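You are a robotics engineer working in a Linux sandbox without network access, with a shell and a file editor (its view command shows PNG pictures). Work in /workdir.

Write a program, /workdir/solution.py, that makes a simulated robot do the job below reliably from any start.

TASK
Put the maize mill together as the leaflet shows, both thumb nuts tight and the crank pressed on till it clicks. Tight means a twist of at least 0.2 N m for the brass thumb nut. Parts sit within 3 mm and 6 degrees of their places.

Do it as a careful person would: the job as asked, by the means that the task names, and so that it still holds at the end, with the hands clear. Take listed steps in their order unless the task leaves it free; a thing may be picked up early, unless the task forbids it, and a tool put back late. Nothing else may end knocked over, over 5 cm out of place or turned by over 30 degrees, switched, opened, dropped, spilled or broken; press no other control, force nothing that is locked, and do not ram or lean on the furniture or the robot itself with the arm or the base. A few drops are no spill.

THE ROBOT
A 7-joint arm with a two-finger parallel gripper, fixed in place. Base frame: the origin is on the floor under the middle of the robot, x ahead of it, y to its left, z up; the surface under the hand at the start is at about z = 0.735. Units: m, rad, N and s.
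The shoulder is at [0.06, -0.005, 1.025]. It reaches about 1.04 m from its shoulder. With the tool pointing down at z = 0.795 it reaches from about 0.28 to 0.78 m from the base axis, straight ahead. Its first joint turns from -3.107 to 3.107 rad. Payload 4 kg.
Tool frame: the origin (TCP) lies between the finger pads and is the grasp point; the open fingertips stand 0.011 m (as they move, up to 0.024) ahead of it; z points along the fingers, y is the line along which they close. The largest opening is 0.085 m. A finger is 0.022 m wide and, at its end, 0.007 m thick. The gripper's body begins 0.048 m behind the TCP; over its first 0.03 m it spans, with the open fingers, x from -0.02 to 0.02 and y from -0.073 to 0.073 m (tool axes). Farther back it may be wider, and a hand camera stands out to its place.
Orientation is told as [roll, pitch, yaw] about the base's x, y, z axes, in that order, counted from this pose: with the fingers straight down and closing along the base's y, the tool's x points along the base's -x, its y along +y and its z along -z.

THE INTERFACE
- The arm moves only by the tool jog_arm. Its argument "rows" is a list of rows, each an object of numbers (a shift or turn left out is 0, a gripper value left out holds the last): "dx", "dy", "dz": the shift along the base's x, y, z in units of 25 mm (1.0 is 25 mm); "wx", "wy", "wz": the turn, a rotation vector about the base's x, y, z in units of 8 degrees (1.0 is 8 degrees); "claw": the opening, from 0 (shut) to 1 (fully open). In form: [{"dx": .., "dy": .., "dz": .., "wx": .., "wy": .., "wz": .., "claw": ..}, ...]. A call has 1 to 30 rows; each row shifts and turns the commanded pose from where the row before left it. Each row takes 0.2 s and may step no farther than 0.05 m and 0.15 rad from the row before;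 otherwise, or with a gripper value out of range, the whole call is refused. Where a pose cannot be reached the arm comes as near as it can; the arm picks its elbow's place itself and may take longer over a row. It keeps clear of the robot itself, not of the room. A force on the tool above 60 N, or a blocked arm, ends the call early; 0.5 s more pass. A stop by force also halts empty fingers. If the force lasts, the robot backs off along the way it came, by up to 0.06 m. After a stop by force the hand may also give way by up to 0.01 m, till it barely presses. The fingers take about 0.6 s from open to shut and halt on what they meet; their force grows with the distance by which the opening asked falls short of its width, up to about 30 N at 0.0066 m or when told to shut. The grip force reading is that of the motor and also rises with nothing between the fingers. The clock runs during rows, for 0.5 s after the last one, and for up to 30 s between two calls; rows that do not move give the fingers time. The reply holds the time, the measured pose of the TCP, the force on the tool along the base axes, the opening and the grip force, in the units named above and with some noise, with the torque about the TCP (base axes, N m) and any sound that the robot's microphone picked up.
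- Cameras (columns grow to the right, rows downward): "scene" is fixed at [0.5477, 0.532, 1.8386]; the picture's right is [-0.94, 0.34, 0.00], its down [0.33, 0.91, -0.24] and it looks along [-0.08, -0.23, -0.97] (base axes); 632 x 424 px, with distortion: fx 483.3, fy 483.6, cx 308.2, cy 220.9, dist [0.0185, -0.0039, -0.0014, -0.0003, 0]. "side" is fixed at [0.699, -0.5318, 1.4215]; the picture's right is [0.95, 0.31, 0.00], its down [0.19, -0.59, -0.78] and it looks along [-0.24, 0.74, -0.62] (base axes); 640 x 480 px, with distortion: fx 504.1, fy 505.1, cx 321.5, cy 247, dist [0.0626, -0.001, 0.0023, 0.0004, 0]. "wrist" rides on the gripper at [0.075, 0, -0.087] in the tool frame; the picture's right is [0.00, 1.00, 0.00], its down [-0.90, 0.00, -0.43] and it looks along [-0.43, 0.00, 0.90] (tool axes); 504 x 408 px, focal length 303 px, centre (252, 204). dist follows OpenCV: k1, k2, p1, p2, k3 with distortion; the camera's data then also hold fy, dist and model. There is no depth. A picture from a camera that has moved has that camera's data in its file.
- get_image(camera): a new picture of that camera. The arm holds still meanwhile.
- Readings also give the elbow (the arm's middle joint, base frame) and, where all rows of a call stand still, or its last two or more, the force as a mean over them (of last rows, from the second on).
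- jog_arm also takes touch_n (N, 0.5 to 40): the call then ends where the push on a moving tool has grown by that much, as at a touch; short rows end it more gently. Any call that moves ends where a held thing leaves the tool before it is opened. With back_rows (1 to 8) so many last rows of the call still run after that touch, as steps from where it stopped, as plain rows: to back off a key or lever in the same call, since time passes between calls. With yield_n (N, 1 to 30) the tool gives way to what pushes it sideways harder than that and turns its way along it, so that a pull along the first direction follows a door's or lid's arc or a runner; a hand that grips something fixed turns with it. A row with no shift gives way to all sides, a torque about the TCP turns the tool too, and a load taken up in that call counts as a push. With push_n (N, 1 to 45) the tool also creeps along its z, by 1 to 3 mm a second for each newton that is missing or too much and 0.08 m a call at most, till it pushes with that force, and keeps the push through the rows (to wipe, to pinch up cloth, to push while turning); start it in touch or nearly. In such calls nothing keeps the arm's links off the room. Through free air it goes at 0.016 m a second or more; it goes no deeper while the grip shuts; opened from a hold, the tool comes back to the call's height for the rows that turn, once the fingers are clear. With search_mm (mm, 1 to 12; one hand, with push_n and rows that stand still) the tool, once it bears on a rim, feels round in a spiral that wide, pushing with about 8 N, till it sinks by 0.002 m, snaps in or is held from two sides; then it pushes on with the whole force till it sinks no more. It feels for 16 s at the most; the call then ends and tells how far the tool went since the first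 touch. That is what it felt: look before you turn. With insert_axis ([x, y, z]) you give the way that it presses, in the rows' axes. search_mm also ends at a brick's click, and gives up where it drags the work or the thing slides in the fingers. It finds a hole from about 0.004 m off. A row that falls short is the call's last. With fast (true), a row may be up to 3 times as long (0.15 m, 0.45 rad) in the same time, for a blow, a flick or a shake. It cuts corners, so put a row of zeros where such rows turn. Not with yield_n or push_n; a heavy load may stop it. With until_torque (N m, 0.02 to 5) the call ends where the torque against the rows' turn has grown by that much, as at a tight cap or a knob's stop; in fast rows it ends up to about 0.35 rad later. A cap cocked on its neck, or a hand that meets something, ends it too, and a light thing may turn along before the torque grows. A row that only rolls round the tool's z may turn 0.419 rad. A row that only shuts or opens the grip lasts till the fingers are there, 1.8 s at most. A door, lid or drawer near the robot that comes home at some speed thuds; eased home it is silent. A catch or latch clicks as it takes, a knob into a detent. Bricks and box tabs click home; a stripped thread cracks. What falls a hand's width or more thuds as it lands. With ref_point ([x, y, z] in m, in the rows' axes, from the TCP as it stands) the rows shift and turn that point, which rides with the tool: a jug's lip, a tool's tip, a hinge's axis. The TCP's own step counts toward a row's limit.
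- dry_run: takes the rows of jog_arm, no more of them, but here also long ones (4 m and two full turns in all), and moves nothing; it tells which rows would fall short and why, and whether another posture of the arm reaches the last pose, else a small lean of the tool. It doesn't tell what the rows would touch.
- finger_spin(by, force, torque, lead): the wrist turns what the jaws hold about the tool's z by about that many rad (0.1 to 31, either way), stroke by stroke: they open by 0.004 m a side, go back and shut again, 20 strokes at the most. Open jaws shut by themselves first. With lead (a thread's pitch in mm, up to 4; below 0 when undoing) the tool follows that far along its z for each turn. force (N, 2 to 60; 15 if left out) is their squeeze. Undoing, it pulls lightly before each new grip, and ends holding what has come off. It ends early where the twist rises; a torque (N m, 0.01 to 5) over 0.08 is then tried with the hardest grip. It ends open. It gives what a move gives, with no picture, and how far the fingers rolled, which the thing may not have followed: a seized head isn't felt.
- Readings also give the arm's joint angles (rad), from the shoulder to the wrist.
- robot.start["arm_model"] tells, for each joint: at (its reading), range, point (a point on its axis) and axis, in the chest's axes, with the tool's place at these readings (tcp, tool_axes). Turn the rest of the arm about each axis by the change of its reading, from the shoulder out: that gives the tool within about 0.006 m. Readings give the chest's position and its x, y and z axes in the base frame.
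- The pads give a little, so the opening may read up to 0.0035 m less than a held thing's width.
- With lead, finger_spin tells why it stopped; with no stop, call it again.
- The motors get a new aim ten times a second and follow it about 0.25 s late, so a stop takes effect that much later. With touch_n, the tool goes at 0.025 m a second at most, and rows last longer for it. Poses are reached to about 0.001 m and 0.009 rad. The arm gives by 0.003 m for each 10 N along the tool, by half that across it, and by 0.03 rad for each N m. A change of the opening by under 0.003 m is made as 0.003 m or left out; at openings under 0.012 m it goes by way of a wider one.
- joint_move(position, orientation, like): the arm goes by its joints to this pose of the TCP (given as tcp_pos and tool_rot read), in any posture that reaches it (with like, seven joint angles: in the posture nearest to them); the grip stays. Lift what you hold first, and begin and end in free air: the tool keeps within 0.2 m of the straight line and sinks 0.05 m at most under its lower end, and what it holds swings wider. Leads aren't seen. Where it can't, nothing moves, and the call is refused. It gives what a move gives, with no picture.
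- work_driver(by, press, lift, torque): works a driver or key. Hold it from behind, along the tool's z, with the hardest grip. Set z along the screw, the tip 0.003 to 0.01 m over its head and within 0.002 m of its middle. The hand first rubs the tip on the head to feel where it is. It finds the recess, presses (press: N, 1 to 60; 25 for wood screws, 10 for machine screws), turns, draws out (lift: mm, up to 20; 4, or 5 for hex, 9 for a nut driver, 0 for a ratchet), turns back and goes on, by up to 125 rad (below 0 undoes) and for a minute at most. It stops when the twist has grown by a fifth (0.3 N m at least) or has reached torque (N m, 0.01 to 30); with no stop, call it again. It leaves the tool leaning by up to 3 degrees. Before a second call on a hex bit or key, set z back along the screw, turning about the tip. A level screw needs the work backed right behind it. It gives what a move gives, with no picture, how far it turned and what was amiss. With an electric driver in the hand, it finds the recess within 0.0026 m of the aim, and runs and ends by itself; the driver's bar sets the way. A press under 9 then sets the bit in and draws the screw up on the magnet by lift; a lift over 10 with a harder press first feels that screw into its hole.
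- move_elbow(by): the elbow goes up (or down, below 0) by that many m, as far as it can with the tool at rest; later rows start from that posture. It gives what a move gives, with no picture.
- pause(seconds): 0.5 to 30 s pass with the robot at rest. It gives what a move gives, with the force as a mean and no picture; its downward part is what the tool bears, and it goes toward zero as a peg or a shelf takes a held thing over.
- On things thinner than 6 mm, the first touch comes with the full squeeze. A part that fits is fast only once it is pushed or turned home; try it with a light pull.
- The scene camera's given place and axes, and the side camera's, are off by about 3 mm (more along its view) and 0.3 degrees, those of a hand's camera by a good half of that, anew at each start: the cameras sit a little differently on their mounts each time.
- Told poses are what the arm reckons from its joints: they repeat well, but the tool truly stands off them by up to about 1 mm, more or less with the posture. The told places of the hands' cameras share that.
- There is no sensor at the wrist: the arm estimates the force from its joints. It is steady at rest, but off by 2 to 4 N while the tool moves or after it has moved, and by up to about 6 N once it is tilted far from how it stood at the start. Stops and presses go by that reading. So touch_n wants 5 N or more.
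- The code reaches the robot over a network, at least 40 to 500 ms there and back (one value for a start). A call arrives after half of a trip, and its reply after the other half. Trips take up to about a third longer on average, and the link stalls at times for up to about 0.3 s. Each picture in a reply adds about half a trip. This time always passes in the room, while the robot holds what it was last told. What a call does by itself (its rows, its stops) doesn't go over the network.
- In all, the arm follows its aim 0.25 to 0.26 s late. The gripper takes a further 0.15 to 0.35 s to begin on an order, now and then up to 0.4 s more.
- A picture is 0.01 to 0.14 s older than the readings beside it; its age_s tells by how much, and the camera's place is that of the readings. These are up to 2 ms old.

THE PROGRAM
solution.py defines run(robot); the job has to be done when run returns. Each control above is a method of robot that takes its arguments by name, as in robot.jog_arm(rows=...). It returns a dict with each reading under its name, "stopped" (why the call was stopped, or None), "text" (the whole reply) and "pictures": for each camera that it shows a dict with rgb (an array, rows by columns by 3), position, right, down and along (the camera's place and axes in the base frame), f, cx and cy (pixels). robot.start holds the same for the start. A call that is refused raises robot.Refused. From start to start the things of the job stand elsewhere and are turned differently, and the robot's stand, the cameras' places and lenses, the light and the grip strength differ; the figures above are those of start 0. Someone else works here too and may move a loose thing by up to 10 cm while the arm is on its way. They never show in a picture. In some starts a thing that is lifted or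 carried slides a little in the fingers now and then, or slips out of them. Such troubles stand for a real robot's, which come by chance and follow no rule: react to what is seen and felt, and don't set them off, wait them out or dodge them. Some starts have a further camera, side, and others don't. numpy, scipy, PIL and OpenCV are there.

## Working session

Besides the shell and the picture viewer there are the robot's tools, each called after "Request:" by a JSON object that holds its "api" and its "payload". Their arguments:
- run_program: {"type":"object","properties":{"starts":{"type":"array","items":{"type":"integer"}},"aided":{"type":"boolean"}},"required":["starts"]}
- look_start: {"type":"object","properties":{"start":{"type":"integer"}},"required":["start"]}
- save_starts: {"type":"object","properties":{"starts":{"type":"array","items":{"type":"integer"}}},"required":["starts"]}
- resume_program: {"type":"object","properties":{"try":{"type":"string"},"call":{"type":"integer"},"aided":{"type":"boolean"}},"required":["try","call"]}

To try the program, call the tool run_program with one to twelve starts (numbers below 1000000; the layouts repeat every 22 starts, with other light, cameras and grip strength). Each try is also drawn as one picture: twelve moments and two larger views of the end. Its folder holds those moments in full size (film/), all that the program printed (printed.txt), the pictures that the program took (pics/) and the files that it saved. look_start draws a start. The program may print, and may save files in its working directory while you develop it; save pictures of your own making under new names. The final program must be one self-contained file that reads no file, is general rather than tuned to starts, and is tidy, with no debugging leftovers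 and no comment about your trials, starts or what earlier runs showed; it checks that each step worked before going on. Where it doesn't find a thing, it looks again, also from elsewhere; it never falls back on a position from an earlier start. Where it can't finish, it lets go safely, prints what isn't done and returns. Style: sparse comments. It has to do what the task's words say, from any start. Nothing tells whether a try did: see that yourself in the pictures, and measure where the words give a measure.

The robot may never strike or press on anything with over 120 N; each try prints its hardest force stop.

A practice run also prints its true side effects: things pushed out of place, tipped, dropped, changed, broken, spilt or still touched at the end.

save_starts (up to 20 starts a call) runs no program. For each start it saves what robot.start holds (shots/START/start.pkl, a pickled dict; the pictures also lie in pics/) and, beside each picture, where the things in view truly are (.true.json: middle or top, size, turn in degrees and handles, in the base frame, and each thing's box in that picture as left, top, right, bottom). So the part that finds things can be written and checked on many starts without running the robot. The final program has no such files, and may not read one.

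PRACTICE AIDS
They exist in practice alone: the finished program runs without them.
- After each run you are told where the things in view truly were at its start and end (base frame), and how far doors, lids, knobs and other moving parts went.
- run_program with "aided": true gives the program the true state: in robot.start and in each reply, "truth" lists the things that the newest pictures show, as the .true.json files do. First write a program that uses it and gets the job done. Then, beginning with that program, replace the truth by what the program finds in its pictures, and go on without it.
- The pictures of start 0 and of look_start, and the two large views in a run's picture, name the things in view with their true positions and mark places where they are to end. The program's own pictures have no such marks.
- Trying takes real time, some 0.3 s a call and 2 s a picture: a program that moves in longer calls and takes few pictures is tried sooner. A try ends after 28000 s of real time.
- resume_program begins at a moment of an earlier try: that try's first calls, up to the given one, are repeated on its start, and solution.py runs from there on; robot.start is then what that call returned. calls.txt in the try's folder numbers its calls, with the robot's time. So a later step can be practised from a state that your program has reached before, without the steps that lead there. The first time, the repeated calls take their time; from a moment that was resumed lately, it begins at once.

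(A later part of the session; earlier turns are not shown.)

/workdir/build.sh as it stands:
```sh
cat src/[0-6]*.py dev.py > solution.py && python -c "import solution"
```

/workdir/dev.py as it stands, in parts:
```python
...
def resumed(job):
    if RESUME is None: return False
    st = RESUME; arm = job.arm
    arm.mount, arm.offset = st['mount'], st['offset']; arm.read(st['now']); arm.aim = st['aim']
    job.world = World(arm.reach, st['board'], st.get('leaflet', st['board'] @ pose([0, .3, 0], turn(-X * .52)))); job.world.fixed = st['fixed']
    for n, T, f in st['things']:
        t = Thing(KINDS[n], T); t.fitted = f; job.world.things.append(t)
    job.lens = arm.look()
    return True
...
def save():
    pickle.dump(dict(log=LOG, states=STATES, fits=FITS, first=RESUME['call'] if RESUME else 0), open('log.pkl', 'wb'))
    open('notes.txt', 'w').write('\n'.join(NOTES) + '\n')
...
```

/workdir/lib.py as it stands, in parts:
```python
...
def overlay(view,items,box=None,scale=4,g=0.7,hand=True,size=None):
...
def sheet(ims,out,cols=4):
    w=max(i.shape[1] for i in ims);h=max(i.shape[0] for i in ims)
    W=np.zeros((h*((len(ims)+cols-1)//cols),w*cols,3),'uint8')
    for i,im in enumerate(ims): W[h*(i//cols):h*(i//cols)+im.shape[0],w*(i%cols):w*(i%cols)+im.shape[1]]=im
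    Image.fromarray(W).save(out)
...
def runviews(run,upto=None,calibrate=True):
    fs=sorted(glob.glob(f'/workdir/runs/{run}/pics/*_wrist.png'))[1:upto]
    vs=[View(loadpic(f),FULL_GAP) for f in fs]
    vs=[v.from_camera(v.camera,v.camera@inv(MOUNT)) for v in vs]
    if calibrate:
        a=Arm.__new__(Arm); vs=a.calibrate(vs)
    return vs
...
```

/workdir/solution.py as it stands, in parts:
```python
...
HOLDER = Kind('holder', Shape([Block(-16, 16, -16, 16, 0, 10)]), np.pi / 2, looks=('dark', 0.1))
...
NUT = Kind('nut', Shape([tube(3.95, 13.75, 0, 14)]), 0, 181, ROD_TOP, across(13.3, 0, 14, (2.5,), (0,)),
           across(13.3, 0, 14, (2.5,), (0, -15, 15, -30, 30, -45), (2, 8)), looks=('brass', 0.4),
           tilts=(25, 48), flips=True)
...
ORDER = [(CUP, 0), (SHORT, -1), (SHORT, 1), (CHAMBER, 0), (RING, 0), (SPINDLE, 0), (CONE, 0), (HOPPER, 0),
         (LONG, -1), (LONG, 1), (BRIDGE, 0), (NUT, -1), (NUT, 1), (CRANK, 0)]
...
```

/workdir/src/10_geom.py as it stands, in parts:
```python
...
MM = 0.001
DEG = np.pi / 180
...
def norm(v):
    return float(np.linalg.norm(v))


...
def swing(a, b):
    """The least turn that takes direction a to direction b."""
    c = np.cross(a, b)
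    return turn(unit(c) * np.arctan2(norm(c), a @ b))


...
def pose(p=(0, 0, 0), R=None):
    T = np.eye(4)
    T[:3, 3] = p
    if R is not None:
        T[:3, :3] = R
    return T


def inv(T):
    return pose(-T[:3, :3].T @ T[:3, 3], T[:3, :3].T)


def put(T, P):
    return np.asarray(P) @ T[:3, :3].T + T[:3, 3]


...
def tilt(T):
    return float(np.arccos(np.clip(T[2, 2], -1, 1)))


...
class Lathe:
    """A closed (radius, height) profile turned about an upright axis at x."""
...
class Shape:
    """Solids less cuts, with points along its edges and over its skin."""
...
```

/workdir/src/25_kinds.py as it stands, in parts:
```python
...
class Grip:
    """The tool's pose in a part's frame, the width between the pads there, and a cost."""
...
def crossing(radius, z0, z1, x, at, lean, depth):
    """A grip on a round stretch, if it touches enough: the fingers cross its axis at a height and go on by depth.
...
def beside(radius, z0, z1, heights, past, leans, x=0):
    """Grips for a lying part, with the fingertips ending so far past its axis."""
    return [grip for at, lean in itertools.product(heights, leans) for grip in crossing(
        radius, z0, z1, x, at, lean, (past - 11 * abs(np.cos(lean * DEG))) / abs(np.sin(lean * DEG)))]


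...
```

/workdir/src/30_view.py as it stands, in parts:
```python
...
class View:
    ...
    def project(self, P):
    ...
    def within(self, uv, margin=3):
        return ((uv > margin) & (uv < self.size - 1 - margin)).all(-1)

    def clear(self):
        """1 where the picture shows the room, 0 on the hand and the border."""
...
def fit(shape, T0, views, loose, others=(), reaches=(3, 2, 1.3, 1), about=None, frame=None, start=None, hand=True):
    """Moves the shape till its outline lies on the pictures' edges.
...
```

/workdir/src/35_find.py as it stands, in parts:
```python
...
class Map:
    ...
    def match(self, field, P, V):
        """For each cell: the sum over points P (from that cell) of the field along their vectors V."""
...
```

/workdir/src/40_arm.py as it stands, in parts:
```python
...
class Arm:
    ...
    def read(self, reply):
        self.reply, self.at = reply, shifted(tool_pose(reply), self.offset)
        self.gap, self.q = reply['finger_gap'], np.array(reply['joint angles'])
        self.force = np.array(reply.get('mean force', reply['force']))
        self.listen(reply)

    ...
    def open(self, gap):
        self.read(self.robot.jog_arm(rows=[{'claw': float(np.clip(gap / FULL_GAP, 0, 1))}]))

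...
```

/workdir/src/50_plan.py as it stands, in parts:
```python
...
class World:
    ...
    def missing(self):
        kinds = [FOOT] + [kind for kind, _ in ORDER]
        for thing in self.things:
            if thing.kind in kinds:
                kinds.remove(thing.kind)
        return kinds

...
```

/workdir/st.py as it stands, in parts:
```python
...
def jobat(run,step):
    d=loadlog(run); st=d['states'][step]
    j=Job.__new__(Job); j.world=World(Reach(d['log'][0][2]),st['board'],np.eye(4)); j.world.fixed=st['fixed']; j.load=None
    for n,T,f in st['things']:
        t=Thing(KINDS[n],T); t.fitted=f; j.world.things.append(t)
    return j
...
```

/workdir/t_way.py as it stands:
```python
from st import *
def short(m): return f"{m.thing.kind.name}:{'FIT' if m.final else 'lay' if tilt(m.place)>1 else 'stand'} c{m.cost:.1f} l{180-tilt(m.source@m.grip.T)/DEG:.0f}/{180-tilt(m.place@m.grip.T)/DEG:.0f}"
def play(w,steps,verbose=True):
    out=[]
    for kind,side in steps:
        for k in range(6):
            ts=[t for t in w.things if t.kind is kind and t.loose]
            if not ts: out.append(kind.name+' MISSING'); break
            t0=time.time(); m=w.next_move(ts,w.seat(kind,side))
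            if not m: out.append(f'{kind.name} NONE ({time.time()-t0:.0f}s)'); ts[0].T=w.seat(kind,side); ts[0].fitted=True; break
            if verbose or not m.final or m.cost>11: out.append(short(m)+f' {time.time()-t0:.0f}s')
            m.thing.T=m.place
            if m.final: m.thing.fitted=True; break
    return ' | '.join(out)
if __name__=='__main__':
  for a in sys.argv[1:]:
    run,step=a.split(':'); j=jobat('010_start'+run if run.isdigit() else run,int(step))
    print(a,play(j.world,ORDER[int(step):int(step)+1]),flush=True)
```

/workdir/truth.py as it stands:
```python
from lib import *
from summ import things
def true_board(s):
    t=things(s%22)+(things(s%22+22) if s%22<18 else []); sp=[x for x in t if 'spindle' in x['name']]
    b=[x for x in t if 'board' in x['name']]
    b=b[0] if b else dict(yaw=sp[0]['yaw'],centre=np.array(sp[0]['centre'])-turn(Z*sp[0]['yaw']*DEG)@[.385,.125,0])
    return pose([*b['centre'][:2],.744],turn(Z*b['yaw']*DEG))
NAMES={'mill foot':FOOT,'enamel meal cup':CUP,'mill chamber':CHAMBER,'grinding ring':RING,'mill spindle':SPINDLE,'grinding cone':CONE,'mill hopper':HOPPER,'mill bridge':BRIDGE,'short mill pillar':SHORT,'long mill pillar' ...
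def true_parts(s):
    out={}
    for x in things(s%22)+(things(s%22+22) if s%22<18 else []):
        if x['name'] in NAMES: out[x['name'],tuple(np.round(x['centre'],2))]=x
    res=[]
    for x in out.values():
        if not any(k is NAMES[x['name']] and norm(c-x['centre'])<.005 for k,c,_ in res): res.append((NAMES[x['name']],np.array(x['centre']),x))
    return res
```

```bash
cd /workdir && python - <<'E'
def sub(f,a,b):
    s=open(f).read(); assert s.count(a)==1,(f,a); open(f,'w').write(s.replace(a,b))
sub('src/25_kinds.py','''    """Grips for a lying part, with the fingertips ending so far past its axis."""
    return [grip for at, lean in itertools.product(heights, leans) for grip in crossing(
        radius, z0, z1, x, at, lean, (past - 11 * abs(np.cos(lean * DEG))) / abs(np.sin(lean * DEG)))]''',
'''    """Grips for a lying part, with the fingertips ending so far past its axis, or less far at a cost."""
    return [Grip(grip.T, grip.width, grip.cost + 0.7 * (past - end))
            for at, lean, end in itertools.product(heights, leans, {past, 5}) for grip in crossing(
                radius, z0, z1, x, at, lean, (end - 11 * abs(np.cos(lean * DEG))) / abs(np.sin(lean * DEG)))]''')
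sub('dev.py',"""    save()
    return False""","""    save()
    if os.path.exists('/workdir/stop_at') and step >= int(open('/workdir/stop_at').read()):
        job.todo.clear(); return True
    return False""")
E
python t_way.py 44:13 51:13 52:13 55:13 46:1 48:2 50:12 53:3; sh build.sh; echo 0 > stop_at; ls resume.json; python -c "import solution"
```

```text
44:13 crank:stand c12.0 l29/60 1s | crank:FIT c5.9 l0/2 0s
51:13 crank:lay c8.1 l11/14 4s | crank:stand c12.1 l31/60 2s | crank:FIT c5.9 l0/0 0s
52:13 crank:stand c10.6 l33/60 1s | crank:FIT c6.0 l0/1 0s
55:13 crank:lay c8.5 l4/0 3s | crank:stand c7.8 l46/45 2s | crank:FIT c6.1 l0/3 0s
46:1 short pillar:lay c6.7 l11/15 4s | short pillar:stand c7.6 l30/60 3s | short pillar:FIT c6.0 l46/46 2s
48:2 short pillar:stand c4.5 l15/15 3s | short pillar:FIT c7.3 l46/46 1s
50:12 nut:stand c6.9 l4/0 3s | nut:FIT c6.7 l0/1 0s
53:3 chamber:stand c6.2 l41/45 3s | chamber:FIT c4.8 l0/0 1s
ls: cannot access 'resume.json': No such file or directory
```

Request:
{"api": "run_program", "payload": {"starts": [12,13,14,15,16,17,18,19,20,21,24,25]}}

```text
start 12: the program ran to its end; ended at 140 s after 47 calls; force stops 0; side effects: none; picture: runs/011_start12/film.png
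truly, at the start (base frame, m): mill foot middle [0.337, -0.308, 0.843], turned 149.0 degrees; enamel meal cup middle [0.423, -0.126, 0.769], turned -135.0 degrees; mill chamber middle [0.729, -0.205, 0.758], turned 147.0 degrees; grinding ring middle [0.482, -0.024, 0.759], turned -129.0 degrees; mill spindle middle [0.175, -0.692, 0.813], turned -135.0 degrees; grinding cone middle [0.543, 0.054, 0.769], turned 60.0 degrees; mill hopper middle [0.305, -0.578, 0.772], turned -45.0 degrees; mill bridge middle [0.158, -0.525, 0.755], turned -138.0 degrees; short mill pillar middle [0.507, -0.419, 0.775], turned 178.0 degrees; long mill pillar middle [0.543, -0.154, 0.785], turned -135.0 degrees; short mill pillar middle [0.342, -0.163, 0.775], turned -124.0 degrees; long mill pillar middle [0.635, -0.062, 0.785], turned -135.0 degrees; mill crank middle [0.015, -0.559, 0.756], turned -93.0 degrees; brass thumb nut middle [0.313, -0.12, 0.744], turned -103.0 degrees; brass thumb nut middle [0.465, -0.475, 0.748], turned 140.0 degrees
truly, at the end (base frame, m): mill foot middle [0.337, -0.308, 0.843], turned 149.0 degrees; enamel meal cup middle [0.423, -0.126, 0.769], turned -135.0 degrees; mill chamber middle [0.729, -0.205, 0.758], turned 147.0 degrees; grinding ring middle [0.482, -0.024, 0.759], turned -129.0 degrees; mill spindle middle [0.175, -0.692, 0.813], turned -135.0 degrees; grinding cone middle [0.543, 0.054, 0.769], turned 60.0 degrees; mill hopper middle [0.305, -0.578, 0.772], turned -45.0 degrees; mill bridge middle [0.158, -0.525, 0.755], turned -138.0 degrees; short mill pillar middle [0.507, -0.419, 0.775], turned 178.0 degrees; long mill pillar middle [0.543, -0.154, 0.785], turned -135.0 degrees; short mill pillar middle [0.342, -0.163,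 0.775], turned -124.0 degrees; long mill pillar middle [0.635, -0.062, 0.785], turned -135.0 degrees; mill crank middle [0.015, -0.559, 0.756], turned -93.0 degrees; brass thumb nut middle [0.313, -0.12, 0.744], turned -103.0 degrees; brass thumb nut middle [0.465, -0.475, 0.748], turned 140.0 degrees; meter cupboard door middle [0.841, -0.347, 1.18], turned to 0.0 degrees (shut 0.0, open 105.0)
truly, parts that move: meter cupboard door turns from 0 (shut) to 105 (open) degrees: 0 at the start, 0 to 0 on the way, 0 at the end

start 13: the program ran to its end; ended at 63 s after 24 calls; force stops 0; side effects: none; picture: runs/011_start13/film.png
truly, at the start (base frame, m): mill foot middle [0.319, 0.429, 0.843], turned -113.0 degrees; enamel meal cup middle [0.395, 0.621, 0.768], turned -145.0 degrees; mill chamber middle [0.261, 0.71, 0.758], turned -172.0 degrees; grinding ring middle [0.098, 0.527, 0.759], turned -133.0 degrees; mill spindle middle [0.743, 0.203, 0.813], turned -44.0 degrees; grinding cone middle [0.011, 0.546, 0.769], turned 174.0 degrees; mill hopper middle [0.457, 0.233, 0.772], turned -158.0 degrees; mill bridge middle [0.617, 0.142, 0.755], turned 95.0 degrees; short mill pillar middle [0.09, 0.441, 0.775], turned 19.0 degrees; long mill pillar middle [0.201, 0.564, 0.785], turned -44.0 degrees; short mill pillar middle [0.131, 0.418, 0.775], turned 80.0 degrees; long mill pillar middle [0.108, 0.655, 0.785], turned -44.0 degrees; mill crank middle [0.425, 0.083, 0.751], turned 146.0 degrees; brass thumb nut middle [0.545, 0.401, 0.751], turned 24.0 degrees; brass thumb nut middle [0.677, 0.237, 0.751], turned 130.0 degrees; mill parts board middle [0.38, 0.383, 0.745], turned -44.0 degrees
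truly, at the end (base frame, m): mill foot middle [0.319, 0.429, 0.843], turned -113.0 degrees; enamel meal cup middle [0.395, 0.621, 0.768], turned -145.0 degrees; mill chamber middle [0.261, 0.71, 0.758], turned -172.0 degrees; grinding ring middle [0.098, 0.527, 0.759], turned -133.0 degrees; mill spindle middle [0.743, 0.203, 0.813], turned -44.0 degrees; grinding cone middle [0.011, 0.546, 0.769], turned 174.0 degrees; mill hopper middle [0.457, 0.233, 0.772], turned -158.0 degrees; mill bridge middle [0.617, 0.142, 0.755], turned 95.0 degrees; short mill pillar middle [0.09, 0.441, 0.775], turned 19.0 degrees; long mill pillar middle [0.201, 0.564, 0.785], turned -44.0 degrees; short mill pillar middle [0.131, 0.418, 0.775], turned 80.0 degrees; long mill pillar middle [0.108, 0.655, 0.785], turned -44.0 degrees; mill crank middle [0.425, 0.083, 0.751], turned 146.0 degrees; brass thumb nut middle [0.545, 0.401, 0.751], turned 24.0 degrees; brass thumb nut middle [0.677, 0.237, 0.751], turned 130.0 degrees; meter cupboard door middle [0.382, 0.876, 1.18], turned to 0.0 degrees (shut 0.0, open 105.0)
truly, parts that move: meter cupboard door turns from 0 (shut) to 105 (open) degrees: 0 at the start, 0 to 0 on the way, 0 at the end

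start 14: the program ran to its end; ended at 127 s after 48 calls; force stops 0; side effects: none; picture: runs/011_start14/film.png
truly, at the start (base frame, m): mill foot middle [0.337, -0.507, 0.843], turned -93.0 degrees; enamel meal cup middle [0.5, -0.353, 0.769], turned -73.0 degrees; mill chamber middle [0.637, -0.626, 0.758], turned -165.0 degrees; grinding ring middle [0.632, -0.339, 0.759], turned 180.0 degrees; mill spindle middle [-0.065, -0.613, 0.813], turned -180.0 degrees; grinding cone middle [0.743, -0.396, 0.769], turned -11.0 degrees; mill hopper middle [0.12, -0.588, 0.772], turned -180.0 degrees; mill bridge middle [0.04, -0.483, 0.755], turned 177.0 degrees; short mill pillar middle [0.341, -0.363, 0.775], turned 170.0 degrees; long mill pillar middle [0.575, -0.493, 0.785], turned -180.0 degrees; short mill pillar middle [0.506, -0.459, 0.775], turned -44.0 degrees; long mill pillar middle [0.705, -0.493, 0.785], turned -180.0 degrees; mill crank middle [0.005, -0.429, 0.756], turned -10.0 degrees; brass thumb nut middle [-0.108, -0.514, 0.751], turned -174.0 degrees; brass thumb nut middle [-0.004, -0.664, 0.748], turned 148.0 degrees
truly, at the end (base frame, m): mill foot middle [0.337, -0.507, 0.843], turned -93.0 degrees; enamel meal cup middle [0.5, -0.353, 0.769], turned -73.0 degrees; mill chamber middle [0.637, -0.626, 0.758], turned -165.0 degrees; grinding ring middle [0.632, -0.339, 0.759], turned 180.0 degrees; mill spindle middle [-0.065, -0.613, 0.813], turned -180.0 degrees; grinding cone middle [0.743, -0.396, 0.769], turned -11.0 degrees; mill hopper middle [0.12, -0.588, 0.772], turned -180.0 degrees; mill bridge middle [0.04, -0.483, 0.755], turned 177.0 degrees; short mill pillar middle [0.341, -0.363, 0.775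], turned 170.0 degrees; long mill pillar middle [0.575, -0.493, 0.785], turned -180.0 degrees; short mill pillar middle [0.506, -0.459, 0.775], turned -44.0 degrees; long mill pillar middle [0.705, -0.493, 0.785], turned -180.0 degrees; mill crank middle [0.005, -0.429, 0.756], turned -10.0 degrees; brass thumb nut middle [-0.108, -0.514, 0.751], turned -174.0 degrees; brass thumb nut middle [-0.004, -0.664, 0.748], turned 148.0 degrees; mill parts board middle [0.32, -0.488, 0.745], turned -180.0 degrees
truly, parts that move: meter cupboard door turns from 0 (shut) to 105 (open) degrees: 0 at the start, 0 to 0 on the way, 0 at the end

start 15: the program ran to its end; ended at 69 s after 24 calls; force stops 0; side effects: none; picture: runs/011_start15/film.png
truly, at the start (base frame, m): mill foot middle [0.397, 0.344, 0.843], turned 135.0 degrees; enamel meal cup middle [0.215, 0.315, 0.769], turned 108.0 degrees; mill chamber middle [0.242, 0.669, 0.758], turned -69.0 degrees; grinding ring middle [0.064, 0.403, 0.759], turned 110.0 degrees; mill spindle middle [0.727, 0.14, 0.813], turned -45.0 degrees; grinding cone middle [-0.007, 0.505, 0.769], turned -119.0 degrees; mill hopper middle [0.593, 0.235, 0.772], turned 107.0 degrees; mill bridge middle [0.553, 0.134, 0.755], turned -44.0 degrees; short mill pillar middle [0.276, 0.158, 0.766], turned 123.0 degrees; long mill pillar middle [0.189, 0.508, 0.785], turned -45.0 degrees; short mill pillar middle [0.435, 0.484, 0.775], turned 3.0 degrees; long mill pillar middle [0.097, 0.6, 0.785], turned -45.0 degrees; mill crank middle [0.387, 0.194, 0.756], turned 172.0 degrees; brass thumb nut middle [0.508, -0.042, 0.751], turned -98.0 degrees; brass thumb nut middle [0.525, 0.386, 0.751], turned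 -27.0 degrees; mill parts board middle [0.366, 0.324, 0.745], turned -45.0 degrees
truly, at the end (base frame, m): mill foot middle [0.397, 0.344, 0.843], turned 135.0 degrees; enamel meal cup middle [0.215, 0.315, 0.769], turned 108.0 degrees; mill chamber middle [0.242, 0.669, 0.758], turned -69.0 degrees; grinding ring middle [0.064, 0.403, 0.759], turned 110.0 degrees; mill spindle middle [0.727, 0.14, 0.813], turned -45.0 degrees; grinding cone middle [-0.007, 0.505, 0.769], turned -119.0 degrees; mill hopper middle [0.593, 0.235, 0.772], turned 107.0 degrees; mill bridge middle [0.553, 0.134, 0.755], turned -44.0 degrees; short mill pillar middle [0.276, 0.158, 0.766], turned 123.0 degrees; long mill pillar middle [0.189, 0.508, 0.785], turned -45.0 degrees; short mill pillar middle [0.435, 0.484, 0.775], turned 3.0 degrees; long mill pillar middle [0.097, 0.6, 0.785], turned -45.0 degrees; mill crank middle [0.387, 0.194, 0.756], turned 172.0 degrees; brass thumb nut middle [0.508, -0.042, 0.751], turned -98.0 degrees; brass thumb nut middle [0.525, 0.386, 0.751], turned -27.0 degrees; meter cupboard door middle [0.382, 0.806, 1.18], turned to 0.0 degrees (shut 0.0, open 105.0)
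truly, parts that move: meter cupboard door turns from 0 (shut) to 105 (open) degrees: 0 at the start, 0 to 0 on the way, 0 at the end

start 16: the program ran to its end; ended at 68 s after 24 calls; force stops 0; side effects: none; picture: runs/011_start16/film.png
truly, at the start (base frame, m): mill foot middle [0.567, -0.006, 0.843], turned -47.0 degrees; enamel meal cup middle [0.62, 0.225, 0.769], turned -102.0 degrees; mill chamber middle [0.648, 0.404, 0.758], turned 49.0 degrees; grinding ring middle [0.395, 0.311, 0.759], turned -29.0 degrees; mill spindle middle [0.654, -0.37, 0.813], turned -91.0 degrees; grinding cone middle [0.401, 0.417, 0.769], turned -41.0 degrees; mill hopper middle [0.651, -0.222, 0.772], turned -176.0 degrees; mill bridge middle [0.553, -0.257, 0.755], turned 100.0 degrees; short mill pillar middle [0.37, 0.103, 0.775], turned -49.0 degrees; long mill pillar middle [0.542, 0.271, 0.785], turned -91.0 degrees; short mill pillar middle [0.451, 0.19, 0.775], turned 35.0 degrees; long mill pillar middle [0.544, 0.401, 0.785], turned -91.0 degrees; mill crank middle [0.366, -0.29, 0.756], turned -91.0 degrees; brass thumb nut middle [0.393, 0.013, 0.751], turned -82.0 degrees; brass thumb nut middle [0.462, -0.196, 0.751], turned -106.0 degrees; mill parts board middle [0.534, 0.016, 0.745], turned -91.0 degrees
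truly, at the end (base frame, m): mill foot middle [0.567, -0.006, 0.843], turned -47.0 degrees; enamel meal cup middle [0.62, 0.225, 0.769], turned -102.0 degrees; mill chamber middle [0.648, 0.404, 0.758], turned 49.0 degrees; grinding ring middle [0.395, 0.311, 0.759], turned -29.0 degrees; mill spindle middle [0.654, -0.37, 0.813], turned -91.0 degrees; grinding cone middle [0.401, 0.417, 0.769], turned -41.0 degrees; mill hopper middle [0.651, -0.222, 0.772], turned -176.0 degrees; mill bridge middle [0.553, -0.257, 0.755], turned 100.0 degrees; short mill pillar middle [0.37, 0.103, 0.775], turned -49.0 degrees; long mill pillar middle [0.542, 0.271, 0.785], turned -91.0 degrees; short mill pillar middle [0.451, 0.19, 0.775], turned 35.0 degrees; long mill pillar middle [0.544, 0.401, 0.785], turned -91.0 degrees; mill crank middle [0.366, -0.29, 0.756], turned -91.0 degrees; brass thumb nut middle [0.393, 0.013, 0.751], turned -82.0 degrees; brass thumb nut middle [0.462, -0.196, 0.751], turned -106.0 degrees; meter cupboard door middle [0.89, 0.349, 1.18], turned to 0.0 degrees (shut 0.0, open 105.0)
truly, parts that move: meter cupboard door turns from 0 (shut) to 105 (open) degrees: 0 at the start, 0 to 0 on the way, 0 at the end

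start 17: the program ran to its end; ended at 66 s after 24 calls; force stops 0; side effects: none; picture: runs/011_start17/film.png
truly, at the start (base frame, m): mill foot middle [0.574, 0.11, 0.843], turned 4.0 degrees; enamel meal cup middle [0.763, 0.19, 0.769], turned 105.0 degrees; mill chamber middle [0.769, 0.411, 0.758], turned -2.0 degrees; grinding ring middle [0.502, 0.351, 0.759], turned -65.0 degrees; mill spindle middle [0.728, -0.314, 0.813], turned -90.0 degrees; grinding cone middle [0.446, 0.489, 0.769], turned -46.0 degrees; mill hopper middle [0.703, -0.129, 0.772], turned -90.0 degrees; mill bridge middle [0.614, -0.254, 0.755], turned -154.0 degrees; short mill pillar middle [0.496, 0.208, 0.775], turned 52.0 degrees; long mill pillar middle [0.607, 0.326, 0.785], turned -90.0 degrees; short mill pillar middle [0.686, 0.481, 0.775], turned -161.0 degrees; long mill pillar middle [0.606, 0.456, 0.785], turned -90.0 degrees; mill crank middle [0.428, -0.328, 0.752], turned -90.0 degrees; brass thumb nut middle [0.515, -0.03, 0.751], turned 75.0 degrees; brass thumb nut middle [0.526, -0.105, 0.751], turned -19.0 degrees
truly, at the end (base frame, m): mill foot middle [0.574, 0.11, 0.843], turned 4.0 degrees; enamel meal cup middle [0.763, 0.19, 0.769], turned 105.0 degrees; mill chamber middle [0.769, 0.411, 0.758], turned -2.0 degrees; grinding ring middle [0.502, 0.351, 0.759], turned -65.0 degrees; mill spindle middle [0.728, -0.314, 0.813], turned -90.0 degrees; grinding cone middle [0.446, 0.489, 0.769], turned -46.0 degrees; mill hopper middle [0.703, -0.129, 0.772], turned -90.0 degrees; mill bridge middle [0.614, -0.254, 0.755], turned -154.0 degrees; short mill pillar middle [0.496, 0.208, 0.775], turned 52.0 degrees; long mill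 pillar middle [0.607, 0.326, 0.785], turned -90.0 degrees; short mill pillar middle [0.686, 0.481, 0.775], turned -161.0 degrees; long mill pillar middle [0.606, 0.456, 0.785], turned -90.0 degrees; mill crank middle [0.428, -0.328, 0.752], turned -90.0 degrees; brass thumb nut middle [0.515, -0.03, 0.751], turned 75.0 degrees; brass thumb nut middle [0.526, -0.105, 0.751], turned -19.0 degrees; meter cupboard door middle [0.94, 0.399, 1.18], turned to 0.0 degrees (shut 0.0, open 105.0)
truly, parts that move: meter cupboard door turns from 0 (shut) to 105 (open) degrees: 0 at the start, 0 to 0 on the way, 0 at the end

start 18: the program ran to its end; ended at 69 s after 25 calls; force stops 0; side effects: none; picture: runs/011_start18/film.png
truly, at the start (base frame, m): mill foot middle [0.618, 0.018, 0.843], turned -158.0 degrees; enamel meal cup middle [0.493, 0.232, 0.769], turned 169.0 degrees; mill chamber middle [0.698, 0.34, 0.758], turned -86.0 degrees; grinding ring middle [0.471, 0.355, 0.759], turned 31.0 degrees; mill spindle middle [0.713, -0.315, 0.813], turned -90.0 degrees; grinding cone middle [0.47, 0.494, 0.769], turned 150.0 degrees; mill hopper middle [0.714, -0.147, 0.772], turned -179.0 degrees; mill bridge middle [0.604, -0.232, 0.755], turned 90.0 degrees; short mill pillar middle [0.476, -0.025, 0.775], turned -85.0 degrees; long mill pillar middle [0.593, 0.325, 0.785], turned -90.0 degrees; short mill pillar middle [0.702, 0.465, 0.775], turned -133.0 degrees; long mill pillar middle [0.593, 0.455, 0.785], turned -90.0 degrees; mill crank middle [0.5, -0.264, 0.756], turned 87.0 degrees; brass thumb nut middle [0.506, 0.148, 0.751], turned -95.0 degrees; brass thumb nut middle [0.746, -0.355, 0.751], turned -20.0 degrees
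truly, at the end (base frame, m): mill foot middle [0.618, 0.018, 0.843], turned -158.0 degrees; enamel meal cup middle [0.493, 0.232, 0.769], turned 169.0 degrees; mill chamber middle [0.698, 0.34, 0.758], turned -86.0 degrees; grinding ring middle [0.471, 0.355, 0.759], turned 31.0 degrees; mill spindle middle [0.713, -0.315, 0.813], turned -90.0 degrees; grinding cone middle [0.47, 0.494, 0.769], turned 150.0 degrees; mill hopper middle [0.714, -0.147, 0.772], turned -179.0 degrees; mill bridge middle [0.604, -0.232, 0.755], turned 90.0 degrees; short mill pillar middle [0.476, -0.025, 0.775], turned -85.0 degrees; long mill pillar middle [0.593, 0.325, 0.785], turned -90.0 degrees; short mill pillar middle [0.702, 0.465, 0.775], turned -133.0 degrees; long mill pillar middle [0.593, 0.455, 0.785], turned -90.0 degrees; mill crank middle [0.5, -0.264, 0.756], turned 87.0 degrees; brass thumb nut middle [0.506, 0.148, 0.751], turned -95.0 degrees; brass thumb nut middle [0.746, -0.355, 0.751], turned -20.0 degrees; meter cupboard door middle [0.94, 0.399, 1.18], turned to 0.0 degrees (shut 0.0, open 105.0)
truly, parts that move: meter cupboard door turns from 0 (shut) to 105 (open) degrees: 0 at the start, 0 to 0 on the way, 0 at the end

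start 19: the program ran to its end; ended at 68 s after 24 calls; force stops 0; side effects: none; picture: runs/011_start19/film.png
truly, at the start (base frame, m): mill foot middle [0.394, 0.364, 0.843], turned -126.0 degrees; enamel meal cup middle [0.253, 0.406, 0.769], turned -54.0 degrees; mill chamber middle [0.293, 0.704, 0.758], turned -65.0 degrees; grinding ring middle [0.177, 0.509, 0.759], turned 123.0 degrees; mill spindle middle [0.833, 0.176, 0.813], turned -45.0 degrees; grinding cone middle [0.117, 0.561, 0.769], turned 46.0 degrees; mill hopper middle [0.679, 0.299, 0.772], turned -114.0 degrees; mill bridge middle [0.667, 0.158, 0.755], turned -48.0 degrees; short mill pillar middle [0.48, 0.534, 0.775], turned -14.0 degrees; long mill pillar middle [0.295, 0.543, 0.785], turned -45.0 degrees; short mill pillar middle [0.138, 0.428, 0.766], turned 117.0 degrees; long mill pillar middle [0.204, 0.635, 0.785], turned -45.0 degrees; mill crank middle [0.611, 0.055, 0.756], turned 41.0 degrees; brass thumb nut middle [0.539, 0.207, 0.751], turned 38.0 degrees; brass thumb nut middle [0.604, 0.356, 0.751], turned 33.0 degrees; mill parts board middle [0.472, 0.359, 0.745], turned -45.0 degrees
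truly, at the end (base frame, m): mill foot middle [0.394, 0.364, 0.843], turned -126.0 degrees; enamel meal cup middle [0.253, 0.406, 0.769], turned -54.0 degrees; mill chamber middle [0.293, 0.704, 0.758], turned -65.0 degrees; grinding ring middle [0.177, 0.509, 0.759], turned 123.0 degrees; mill spindle middle [0.833, 0.176, 0.813], turned -45.0 degrees; grinding cone middle [0.117, 0.561, 0.769], turned 46.0 degrees; mill hopper middle [0.679, 0.299, 0.772], turned -114.0 degrees; mill bridge middle [0.667, 0.158, 0.755], turned -48.0 degrees; short mill pillar middle [0.48, 0.534, 0.775], turned -14.0 degrees; long mill pillar middle [0.295, 0.543, 0.785], turned -45.0 degrees; short mill pillar middle [0.138, 0.428, 0.766], turned 117.0 degrees; long mill pillar middle [0.204, 0.635, 0.785], turned -45.0 degrees; mill crank middle [0.611, 0.055, 0.756], turned 41.0 degrees; brass thumb nut middle [0.539, 0.207, 0.751], turned 38.0 degrees; brass thumb nut middle [0.604, 0.356, 0.751], turned 33.0 degrees; meter cupboard door middle [0.488, 0.841, 1.18], turned to 0.0 degrees (shut 0.0, open 105.0)
truly, parts that move: meter cupboard door turns from 0 (shut) to 105 (open) degrees: 0 at the start, 0 to 0 on the way, 0 at the end

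start 20: the program ran to its end; ended at 67 s after 24 calls; force stops 0; side effects: none; picture: runs/011_start20/film.png
truly, at the start (base frame, m): mill foot middle [0.31, 0.479, 0.843], turned -45.0 degrees; enamel meal cup middle [0.329, 0.648, 0.769], turned 66.0 degrees; mill chamber middle [0.199, 0.82, 0.755], turned -50.0 degrees; grinding ring middle [0.063, 0.562, 0.759], turned 64.0 degrees; mill spindle middle [0.656, 0.282, 0.813], turned -45.0 degrees; grinding cone middle [-0.05, 0.678, 0.769], turned -134.0 degrees; mill hopper middle [0.561, 0.386, 0.772], turned 127.0 degrees; mill bridge middle [0.49, 0.264, 0.755], turned -48.0 degrees; short mill pillar middle [0.027, 0.478, 0.766], turned 170.0 degrees; long mill pillar middle [0.119, 0.649, 0.785], turned -45.0 degrees; short mill pillar middle [0.39, 0.556, 0.775], turned -155.0 degrees; long mill pillar middle [0.027, 0.741, 0.785], turned -45.0 degrees; mill crank middle [0.514, 0.11, 0.756], turned 59.0 degrees; brass thumb nut middle [0.076, 0.457, 0.751], turned -20.0 degrees; brass thumb nut middle [0.203, 0.377, 0.751], turned -174.0 degrees
truly, at the end (base frame, m): mill foot middle [0.31, 0.479, 0.843], turned -45.0 degrees; enamel meal cup middle [0.329, 0.648, 0.769], turned 66.0 degrees; mill chamber middle [0.199, 0.82, 0.755], turned -50.0 degrees; grinding ring middle [0.063, 0.562, 0.759], turned 64.0 degrees; mill spindle middle [0.656, 0.282, 0.813], turned -45.0 degrees; grinding cone middle [-0.05, 0.678, 0.769], turned -134.0 degrees; mill hopper middle [0.561, 0.386, 0.772], turned 127.0 degrees; mill bridge middle [0.49, 0.264, 0.755], turned -48.0 degrees; short mill pillar middle [0.027, 0.478, 0.766], turned 170.0 degrees; long mill pillar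 middle [0.119, 0.649, 0.785], turned -45.0 degrees; short mill pillar middle [0.39, 0.556, 0.775], turned -155.0 degrees; long mill pillar middle [0.027, 0.741, 0.785], turned -45.0 degrees; mill crank middle [0.514, 0.11, 0.756], turned 59.0 degrees; brass thumb nut middle [0.076, 0.457, 0.751], turned -20.0 degrees; brass thumb nut middle [0.203, 0.377, 0.751], turned -174.0 degrees; meter cupboard door middle [0.311, 0.947, 1.18], turned to 0.0 degrees (shut 0.0, open 105.0)
truly, parts that move: meter cupboard door turns from 0 (shut) to 105 (open) degrees: 0 at the start, 0 to 0 on the way, 0 at the end

start 21: the program ran to its end; ended at 72 s after 24 calls; force stops 0; side effects: none; picture: runs/011_start21/film.png
truly, at the start (base frame, m): mill foot middle [0.351, 0.444, 0.843], turned -142.0 degrees; enamel meal cup middle [0.248, 0.295, 0.769], turned 176.0 degrees; mill chamber middle [0.187, 0.747, 0.758], turned 97.0 degrees; grinding ring middle [0.081, 0.492, 0.759], turned 130.0 degrees; mill spindle middle [0.727, 0.211, 0.813], turned -45.0 degrees; grinding cone middle [0.002, 0.572, 0.769], turned 148.0 degrees; mill hopper middle [0.646, 0.282, 0.772], turned -173.0 degrees; mill bridge middle [0.561, 0.193, 0.755], turned -48.0 degrees; short mill pillar middle [0.115, 0.378, 0.766], turned 124.0 degrees; long mill pillar middle [0.189, 0.578, 0.785], turned -45.0 degrees; short mill pillar middle [0.19, 0.426, 0.775], turned -50.0 degrees; long mill pillar middle [0.097, 0.67, 0.785], turned -45.0 degrees; mill crank middle [0.477, 0.057, 0.752], turned -137.0 degrees; brass thumb nut middle [0.666, 0.074, 0.747], turned -89.0 degrees; brass thumb nut middle [0.808, 0.213, 0.742], turned 93.0 degrees; mill parts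 board middle [0.366, 0.395, 0.745], turned -45.0 degrees
truly, at the end (base frame, m): mill foot middle [0.351, 0.444, 0.843], turned -142.0 degrees; enamel meal cup middle [0.248, 0.295, 0.769], turned 176.0 degrees; mill chamber middle [0.187, 0.747, 0.758], turned 97.0 degrees; grinding ring middle [0.081, 0.492, 0.759], turned 130.0 degrees; mill spindle middle [0.727, 0.211, 0.813], turned -45.0 degrees; grinding cone middle [0.002, 0.572, 0.769], turned 148.0 degrees; mill hopper middle [0.646, 0.282, 0.772], turned -173.0 degrees; mill bridge middle [0.561, 0.193, 0.755], turned -48.0 degrees; short mill pillar middle [0.115, 0.378, 0.766], turned 124.0 degrees; long mill pillar middle [0.189, 0.578, 0.785], turned -45.0 degrees; short mill pillar middle [0.19, 0.426, 0.775], turned -50.0 degrees; long mill pillar middle [0.097, 0.67, 0.785], turned -45.0 degrees; mill crank middle [0.477, 0.057, 0.752], turned -137.0 degrees; brass thumb nut middle [0.666, 0.074, 0.747], turned -89.0 degrees; brass thumb nut middle [0.808, 0.213, 0.742], turned 93.0 degrees; meter cupboard door middle [0.382, 0.876, 1.18], turned to 0.0 degrees (shut 0.0, open 105.0)
truly, parts that move: meter cupboard door turns from 0 (shut) to 105 (open) degrees: 0 at the start, 0 to 0 on the way, 0 at the end

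start 24: the program ran to its end; ended at 130 s after 49 calls; force stops 0; side effects: none; picture: runs/011_start24/film.png
truly, at the start (base frame, m): mill foot middle [0.322, 0.409, 0.843], turned -57.0 degrees; enamel meal cup middle [0.102, 0.441, 0.769], turned -81.0 degrees; mill chamber middle [0.269, 0.753, 0.757], turned 63.0 degrees; grinding ring middle [0.024, 0.535, 0.759], turned 45.0 degrees; mill spindle middle [0.692, 0.246, 0.813], turned -45.0 degrees; grinding cone middle [0.006, 0.605, 0.769], turned 122.0 degrees; mill hopper middle [0.462, 0.262, 0.772], turned 45.0 degrees; mill bridge middle [0.57, 0.174, 0.755], turned -164.0 degrees; short mill pillar middle [0.078, 0.84, 0.745], turned -140.0 degrees; long mill pillar middle [0.154, 0.614, 0.785], turned -45.0 degrees; short mill pillar middle [-0.034, 0.723, 0.745], turned -131.0 degrees; long mill pillar middle [0.062, 0.706, 0.785], turned -45.0 degrees; mill crank middle [0.27, 0.24, 0.753], turned -57.0 degrees; brass thumb nut middle [0.592, 0.061, 0.742], turned 44.0 degrees; brass thumb nut middle [0.639, 0.327, 0.751], turned 149.0 degrees
truly, at the end (base frame, m): mill foot middle [0.322, 0.409, 0.843], turned -57.0 degrees; enamel meal cup middle [0.102, 0.441, 0.769], turned -81.0 degrees; mill chamber middle [0.269, 0.753, 0.757], turned 63.0 degrees; grinding ring middle [0.024, 0.535, 0.759], turned 45.0 degrees; mill spindle middle [0.692, 0.246, 0.813], turned -45.0 degrees; grinding cone middle [0.006, 0.605, 0.769], turned 122.0 degrees; mill hopper middle [0.462, 0.262, 0.772], turned 45.0 degrees; mill bridge middle [0.57, 0.174, 0.755], turned -164.0 degrees; short mill pillar middle [0.078, 0.84, 0.745], turned -140.0 degrees; long mill pillar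 middle [0.154, 0.614, 0.785], turned -45.0 degrees; short mill pillar middle [-0.034, 0.723, 0.745], turned -131.0 degrees; long mill pillar middle [0.062, 0.706, 0.785], turned -45.0 degrees; mill crank middle [0.27, 0.24, 0.753], turned -57.0 degrees; brass thumb nut middle [0.592, 0.061, 0.742], turned 44.0 degrees; brass thumb nut middle [0.639, 0.327, 0.751], turned 149.0 degrees; meter cupboard door middle [0.347, 0.912, 1.18], turned to 0.0 degrees (shut 0.0, open 105.0)
truly, parts that move: meter cupboard door turns from 0 (shut) to 105 (open) degrees: 0 at the start, 0 to 0 on the way, 0 at the end

start 25: the program ran to its end; ended at 143 s after 50 calls; force stops 0; side effects: none; picture: runs/011_start25/film.png
truly, at the start (base frame, m): mill foot middle [0.58, 0.084, 0.843], turned -140.0 degrees; enamel meal cup middle [0.454, 0.254, 0.769], turned -14.0 degrees; mill chamber middle [0.748, 0.381, 0.758], turned 15.0 degrees; grinding ring middle [0.447, 0.357, 0.759], turned 51.0 degrees; mill spindle middle [0.716, -0.333, 0.813], turned -91.0 degrees; grinding cone middle [0.495, 0.484, 0.769], turned -71.0 degrees; mill hopper middle [0.706, -0.251, 0.772], turned 174.0 degrees; mill bridge middle [0.588, -0.225, 0.755], turned -94.0 degrees; short mill pillar middle [0.737, 0.066, 0.775], turned -83.0 degrees; long mill pillar middle [0.608, 0.309, 0.785], turned -91.0 degrees; short mill pillar middle [0.611, 0.251, 0.775], turned -101.0 degrees; long mill pillar middle [0.611, 0.439, 0.785], turned -91.0 degrees; mill crank middle [0.483, -0.327, 0.756], turned 134.0 degrees; brass thumb nut middle [0.419, -0.134, 0.748], turned 178.0 degrees; brass thumb nut middle [0.501, -0.226, 0.751], turned -123.0 degrees
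truly, at the end (base frame, m): mill foot middle [0.58, 0.084, 0.843], turned -140.0 degrees; enamel meal cup middle [0.454, 0.254, 0.769], turned -14.0 degrees; mill chamber middle [0.748, 0.381, 0.758], turned 15.0 degrees; grinding ring middle [0.447, 0.357, 0.759], turned 51.0 degrees; mill spindle middle [0.716, -0.333, 0.813], turned -91.0 degrees; grinding cone middle [0.495, 0.484, 0.769], turned -71.0 degrees; mill hopper middle [0.706, -0.251, 0.772], turned 174.0 degrees; mill bridge middle [0.588, -0.225, 0.755], turned -94.0 degrees; short mill pillar middle [0.737, 0.066, 0.775], turned -83.0 degrees; long mill pillar middle [0.608, 0.309, 0.785], turned -91.0 degrees; short mill pillar middle [0.611, 0.251, 0.775], turned -101.0 degrees; long mill pillar middle [0.611, 0.439, 0.785], turned -91.0 degrees; mill crank middle [0.483, -0.327, 0.756], turned 134.0 degrees; brass thumb nut middle [0.419, -0.134, 0.748], turned 178.0 degrees; brass thumb nut middle [0.501, -0.226, 0.751], turned -123.0 degrees; meter cupboard door middle [0.94, 0.399, 1.18], turned to 0.0 degrees (shut 0.0, open 105.0)
truly, parts that move: meter cupboard door turns from 0 (shut) to 105 (open) degrees: 0 at the start, 0 to 0 on the way, 0 at the end
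```

```bash
cd /workdir && rm stop_at && cat > t_all.py <<'E'
from t_way import *
from truth import true_parts
for run in sys.argv[1:]:
    s=int(run.split('start')[1]); j=jobat(run,0); w=j.world; tp=true_parts(s); out=[]
    M={}
    for l in open(f'runs/{run}/notes.txt'):
        m=re.match(r'\[(\d+)\] found ([a-z ]+) ([\d.]+)',l)
        if m and float(m[3])<.58: out.append(f'{m[2]} m{m[3]}')
    for t in w.things:
        if t.kind is HOLDER: continue
        d,x=min([(norm(t.middle-cc),x) for k,cc,x in tp if k is t.kind],key=lambda a:a[0])
        tl=tilt(t.T)/DEG; e=min(abs(tl-x['tilt']),abs(180-tl-x['tilt']) if t.kind.flips else 99)
        if d>.004 or e>4: out.append(f"{t.kind.name} d{d/MM:.0f} t{tl:.0f}/{x['tilt']}")
    print(s,'missing',[k.name for k in w.missing()],out,'||',play(w,ORDER,False),flush=True)
E
(python t_all.py 011_start{12,13,14,15,16,17} > o1.txt 2>&1 &  python t_all.py 011_start{18,19,20,21,24,25} > o2.txt 2>&1; wait); cat o1.txt o2.txt
```

```text
12 missing ['nut'] ['nut d2 t23/19'] || nut:stand c8.2 l23/45 3s | nut MISSING | crank:stand c6.6 l45/45 3s
13 missing [] [] || crank:stand c6.3 l29/45 2s
14 missing ['nut'] [] || chamber:stand c6.4 l30/30 3s | bridge:stand c6.3 l0/0 4s | nut MISSING | crank:stand c7.6 l31/60 1s
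15 missing [] [] || crank:lay c6.4 l1/0 3s | crank:stand c11.4 l31/60 2s
16 missing [] [] || crank:stand c7.0 l34/60 3s
17 missing [] [] || chamber:stand c6.1 l30/30 2s | crank:stand c8.2 l37/60 1s
18 missing [] [] || nut:stand c8.0 l15/15 6s | crank:stand c7.3 l31/60 1s
19 missing [] [] || crank:stand c8.1 l30/60 2s
20 missing [] ['short pillar m0.57'] || chamber:stand c6.5 l39/45 2s | crank:stand c7.4 l31/60 2s
21 missing [] ['spindle in its holder m0.57', 'nut m0.56'] || nut:stand c8.1 l15/15 9s | nut:stand c8.2 l13/45 5s | crank:stand c11.6 l33/60 2s
24 missing [] ['short pillar m0.46', 'short pillar d5 t90/90'] || short pillar:stand c8.7 l45/45 3s | short pillar:stand c10.9 l31/60 2s | chamber:stand c5.6 l25/30 6s | crank:lay c5.7 l10/14 3s | crank:stand c12.1 l31/60 2s
25 missing [] [] || nut:stand c8.2 l9/45 1s | crank:stand c7.1 l46/45 1s
```

```bash
cd /workdir && grep -h 'cand nut' runs/011_start12/notes.txt | awk '$1!="[22]" || 1' | tail -22 | cut -c1-90; python - <<'E'
from truth import *
ims=[]
for s in (12,14):
    vs=runviews(f'011_start{s}',21)
    for k,c,x in true_parts(s):
        if k is NUT and x['tilt']>40:
            print(c,x)
            for i,v in enumerate(vs):
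                uv=v.project(c)
                if v.within(uv,5):
                    M=np.array([[3,0,-(uv[0]-30)*3],[0,3,-(uv[1]-30)*3]],float)
                    ims.append(cv2.warpAffine((255*(v.rgb/255)**.8).astype('uint8'),M,(180,180),flags=cv2.INTER_CUBIC)); cv2.putText(ims[-1],f'{s}:{i}',(3,15),0,.5,(0,255,255),1)
sheet(ims,'v/a.png',7)
E
```

```text
[21]      cand nut 0 0.26 0.58 0.15 [ 156.8  -524.4   758.38] 1.98
[21]      cand nut 0 0.23 0.64 1 [ 312.1  -118.88  744.52] 23.30
[21]      cand nut 90 0.25 0.56 0.26 [  28.54 -519.07  757.55] 90.00
[21]      cand nut 90 0.25 0.40 0.29 [   5.13 -590.77  749.23] 80.05
[21]      cand nut 25 0.31 0.41 0.29 [  26.64 -518.6   754.59] 21.62
[21]      cand nut 25 0.20 0.32 1 [ 462.45 -472.16  746.03] 26.72
[21]      cand nut 50 0.36 0.40 0.26 [  27.24 -518.81  756.07] 57.26
[21]      cand nut 50 0.25 0.39 0.05 [482.81 -22.85 758.06] 52.70
[21]      cand nut 50 0.25 0.46 1 [ 464.92 -473.82  746.95] 58.49
[44]      cand nut 0 0.17 0.31 1 [ 466.65 -475.08  741.9 ] 0.00
[44]      cand nut 0 0.11 0.29 1 [ 466.92 -473.98  742.37] 0.01
[44]      cand nut 90 0.21 0.28 0.06 [637.37  17.71 748.3 ] 90.00
[44]      cand nut 25 0.20 0.28 1 [ 464.75 -475.5   741.74] 0.01
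[44]      cand nut 25 0.15 0.20 1 [ 464.9  -471.27  741.94] 0.00
[44]      cand nut 50 0.25 0.23 1 [ 461.91 -472.88  746.68] 45.17
[ 0.465 -0.475  0.748] {'name': 'brass thumb nut', 'centre': [0.465, -0.475, 0.748], 'size': [0.027, 0.027, 0.014], 'yaw': 140.0, 'tilt': 52, 'foot_top_z': [0.733, 0.763], 'box': [146, 252, 166, 267]}
[-0.004 -0.664  0.748] {'name': 'brass thumb nut', 'centre': [-0.004, -0.664, 0.748], 'size': [0.027, 0.027, 0.014], 'yaw': 148.0, 'tilt': 49, 'foot_top_z': [0.729, 0.766]}
```

View /workdir/v/a.png

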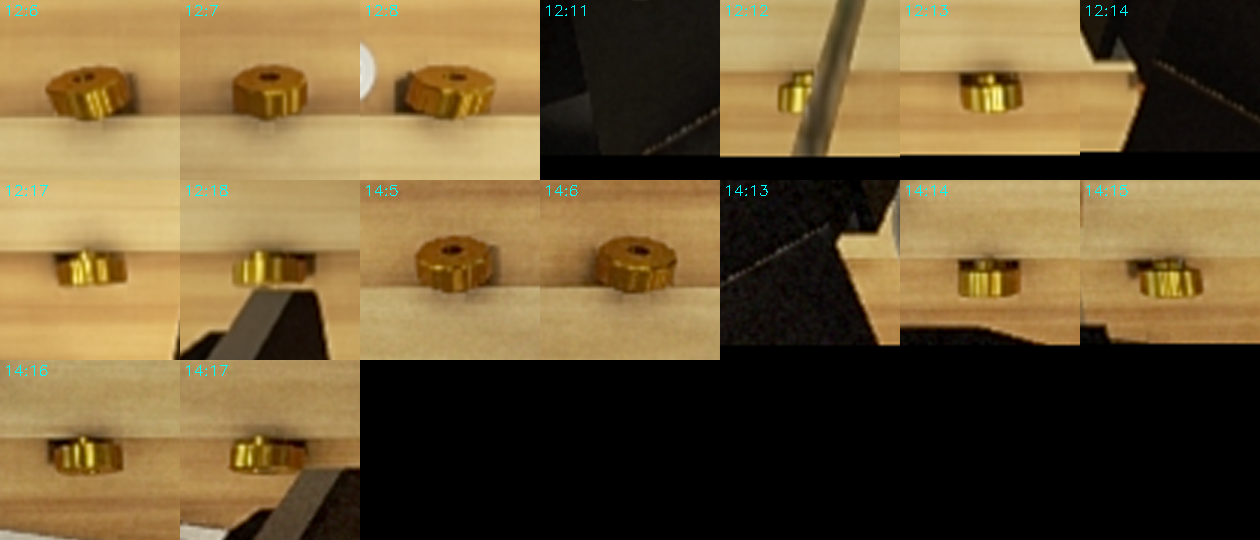

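```bash
cd /workdir && cat > t_nut.py <<'E'
from truth import *
cases=[]
for s,run in ((12,'011_start12'),(14,'011_start14'),(25,'011_start25')):
    vs=runviews(run,21); B=true_board(s)
    for k,c,x in true_parts(s):
        if k is NUT and x['tilt']>40:
            out=B[:3,1]*np.sign(put(inv(B),c)[1]); R=swing(Z,Z*np.cos(x['tilt']*DEG)+out*np.sin(x['tilt']*DEG))
            cases.append((pose(c-R@[0,0,.007],R),[v for v in vs if v.within(v.project(c),15)]))
def mk(r,h,R=13.6,H=14.1,hole=4.05): return Shape([Lathe([(hole,0),(r,0),(r,h),(R,h),(R,H),(hole,H)])])
def sc(sh): return [fit(sh,T,vs,[4,4,4,8,8,8],(),(4,3,2,1.3,1)) for T,vs in cases]
print('plain',[round(f.score,2) for f in sc(NUT.shape)])
for h in (3,4,5,6,7):
    print(h,[(r,round(np.mean([f.score for f in sc(mk(r,h))]),3)) for r in (6,7,8,9,10)])
best=mk(8,5); ims=[]
for (T,vs),f in zip(cases,sc(best)):
    print(f.score,np.round(f.scores,2),tilt(f.T)/DEG)
    for v,s_ in zip(vs,f.scores):
        if s_==s_: ims.append(overlay(v,[(best,f.T)],size=180))
sheet(ims[:21],'v/a.png',7)
E
python t_nut.py | sed 's/np.float64//g'
```

```text
plain [(0.56), (0.61), (0.63)]
3 [(6, (0.642)), (7, (0.645)), (8, (0.651)), (9, (0.655)), (10, (0.651))]
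4 [(6, (0.632)), (7, (0.638)), (8, (0.639)), (9, (0.635)), (10, (0.632))]
5 [(6, (0.611)), (7, (0.613)), (8, (0.612)), (9, (0.608)), (10, (0.602))]
6 [(6, (0.573)), (7, (0.573)), (8, (0.57)), (9, (0.569)), (10, (0.558))]
7 [(6, (0.534)), (7, (0.538)), (8, (0.537)), (9, (0.535)), (10, (0.522))]
0.5613212458098789 [0.57 0.6  0.57  nan  nan  nan  nan 0.56 0.55] 51.14018819664535
0.6469660396523792 [0.71 0.66  nan  nan  nan 0.63 0.66] 45.49480420286781
0.6272477057027305 [0.49 0.5  0.68 0.73 0.82 0.59] 51.248911387382456
```

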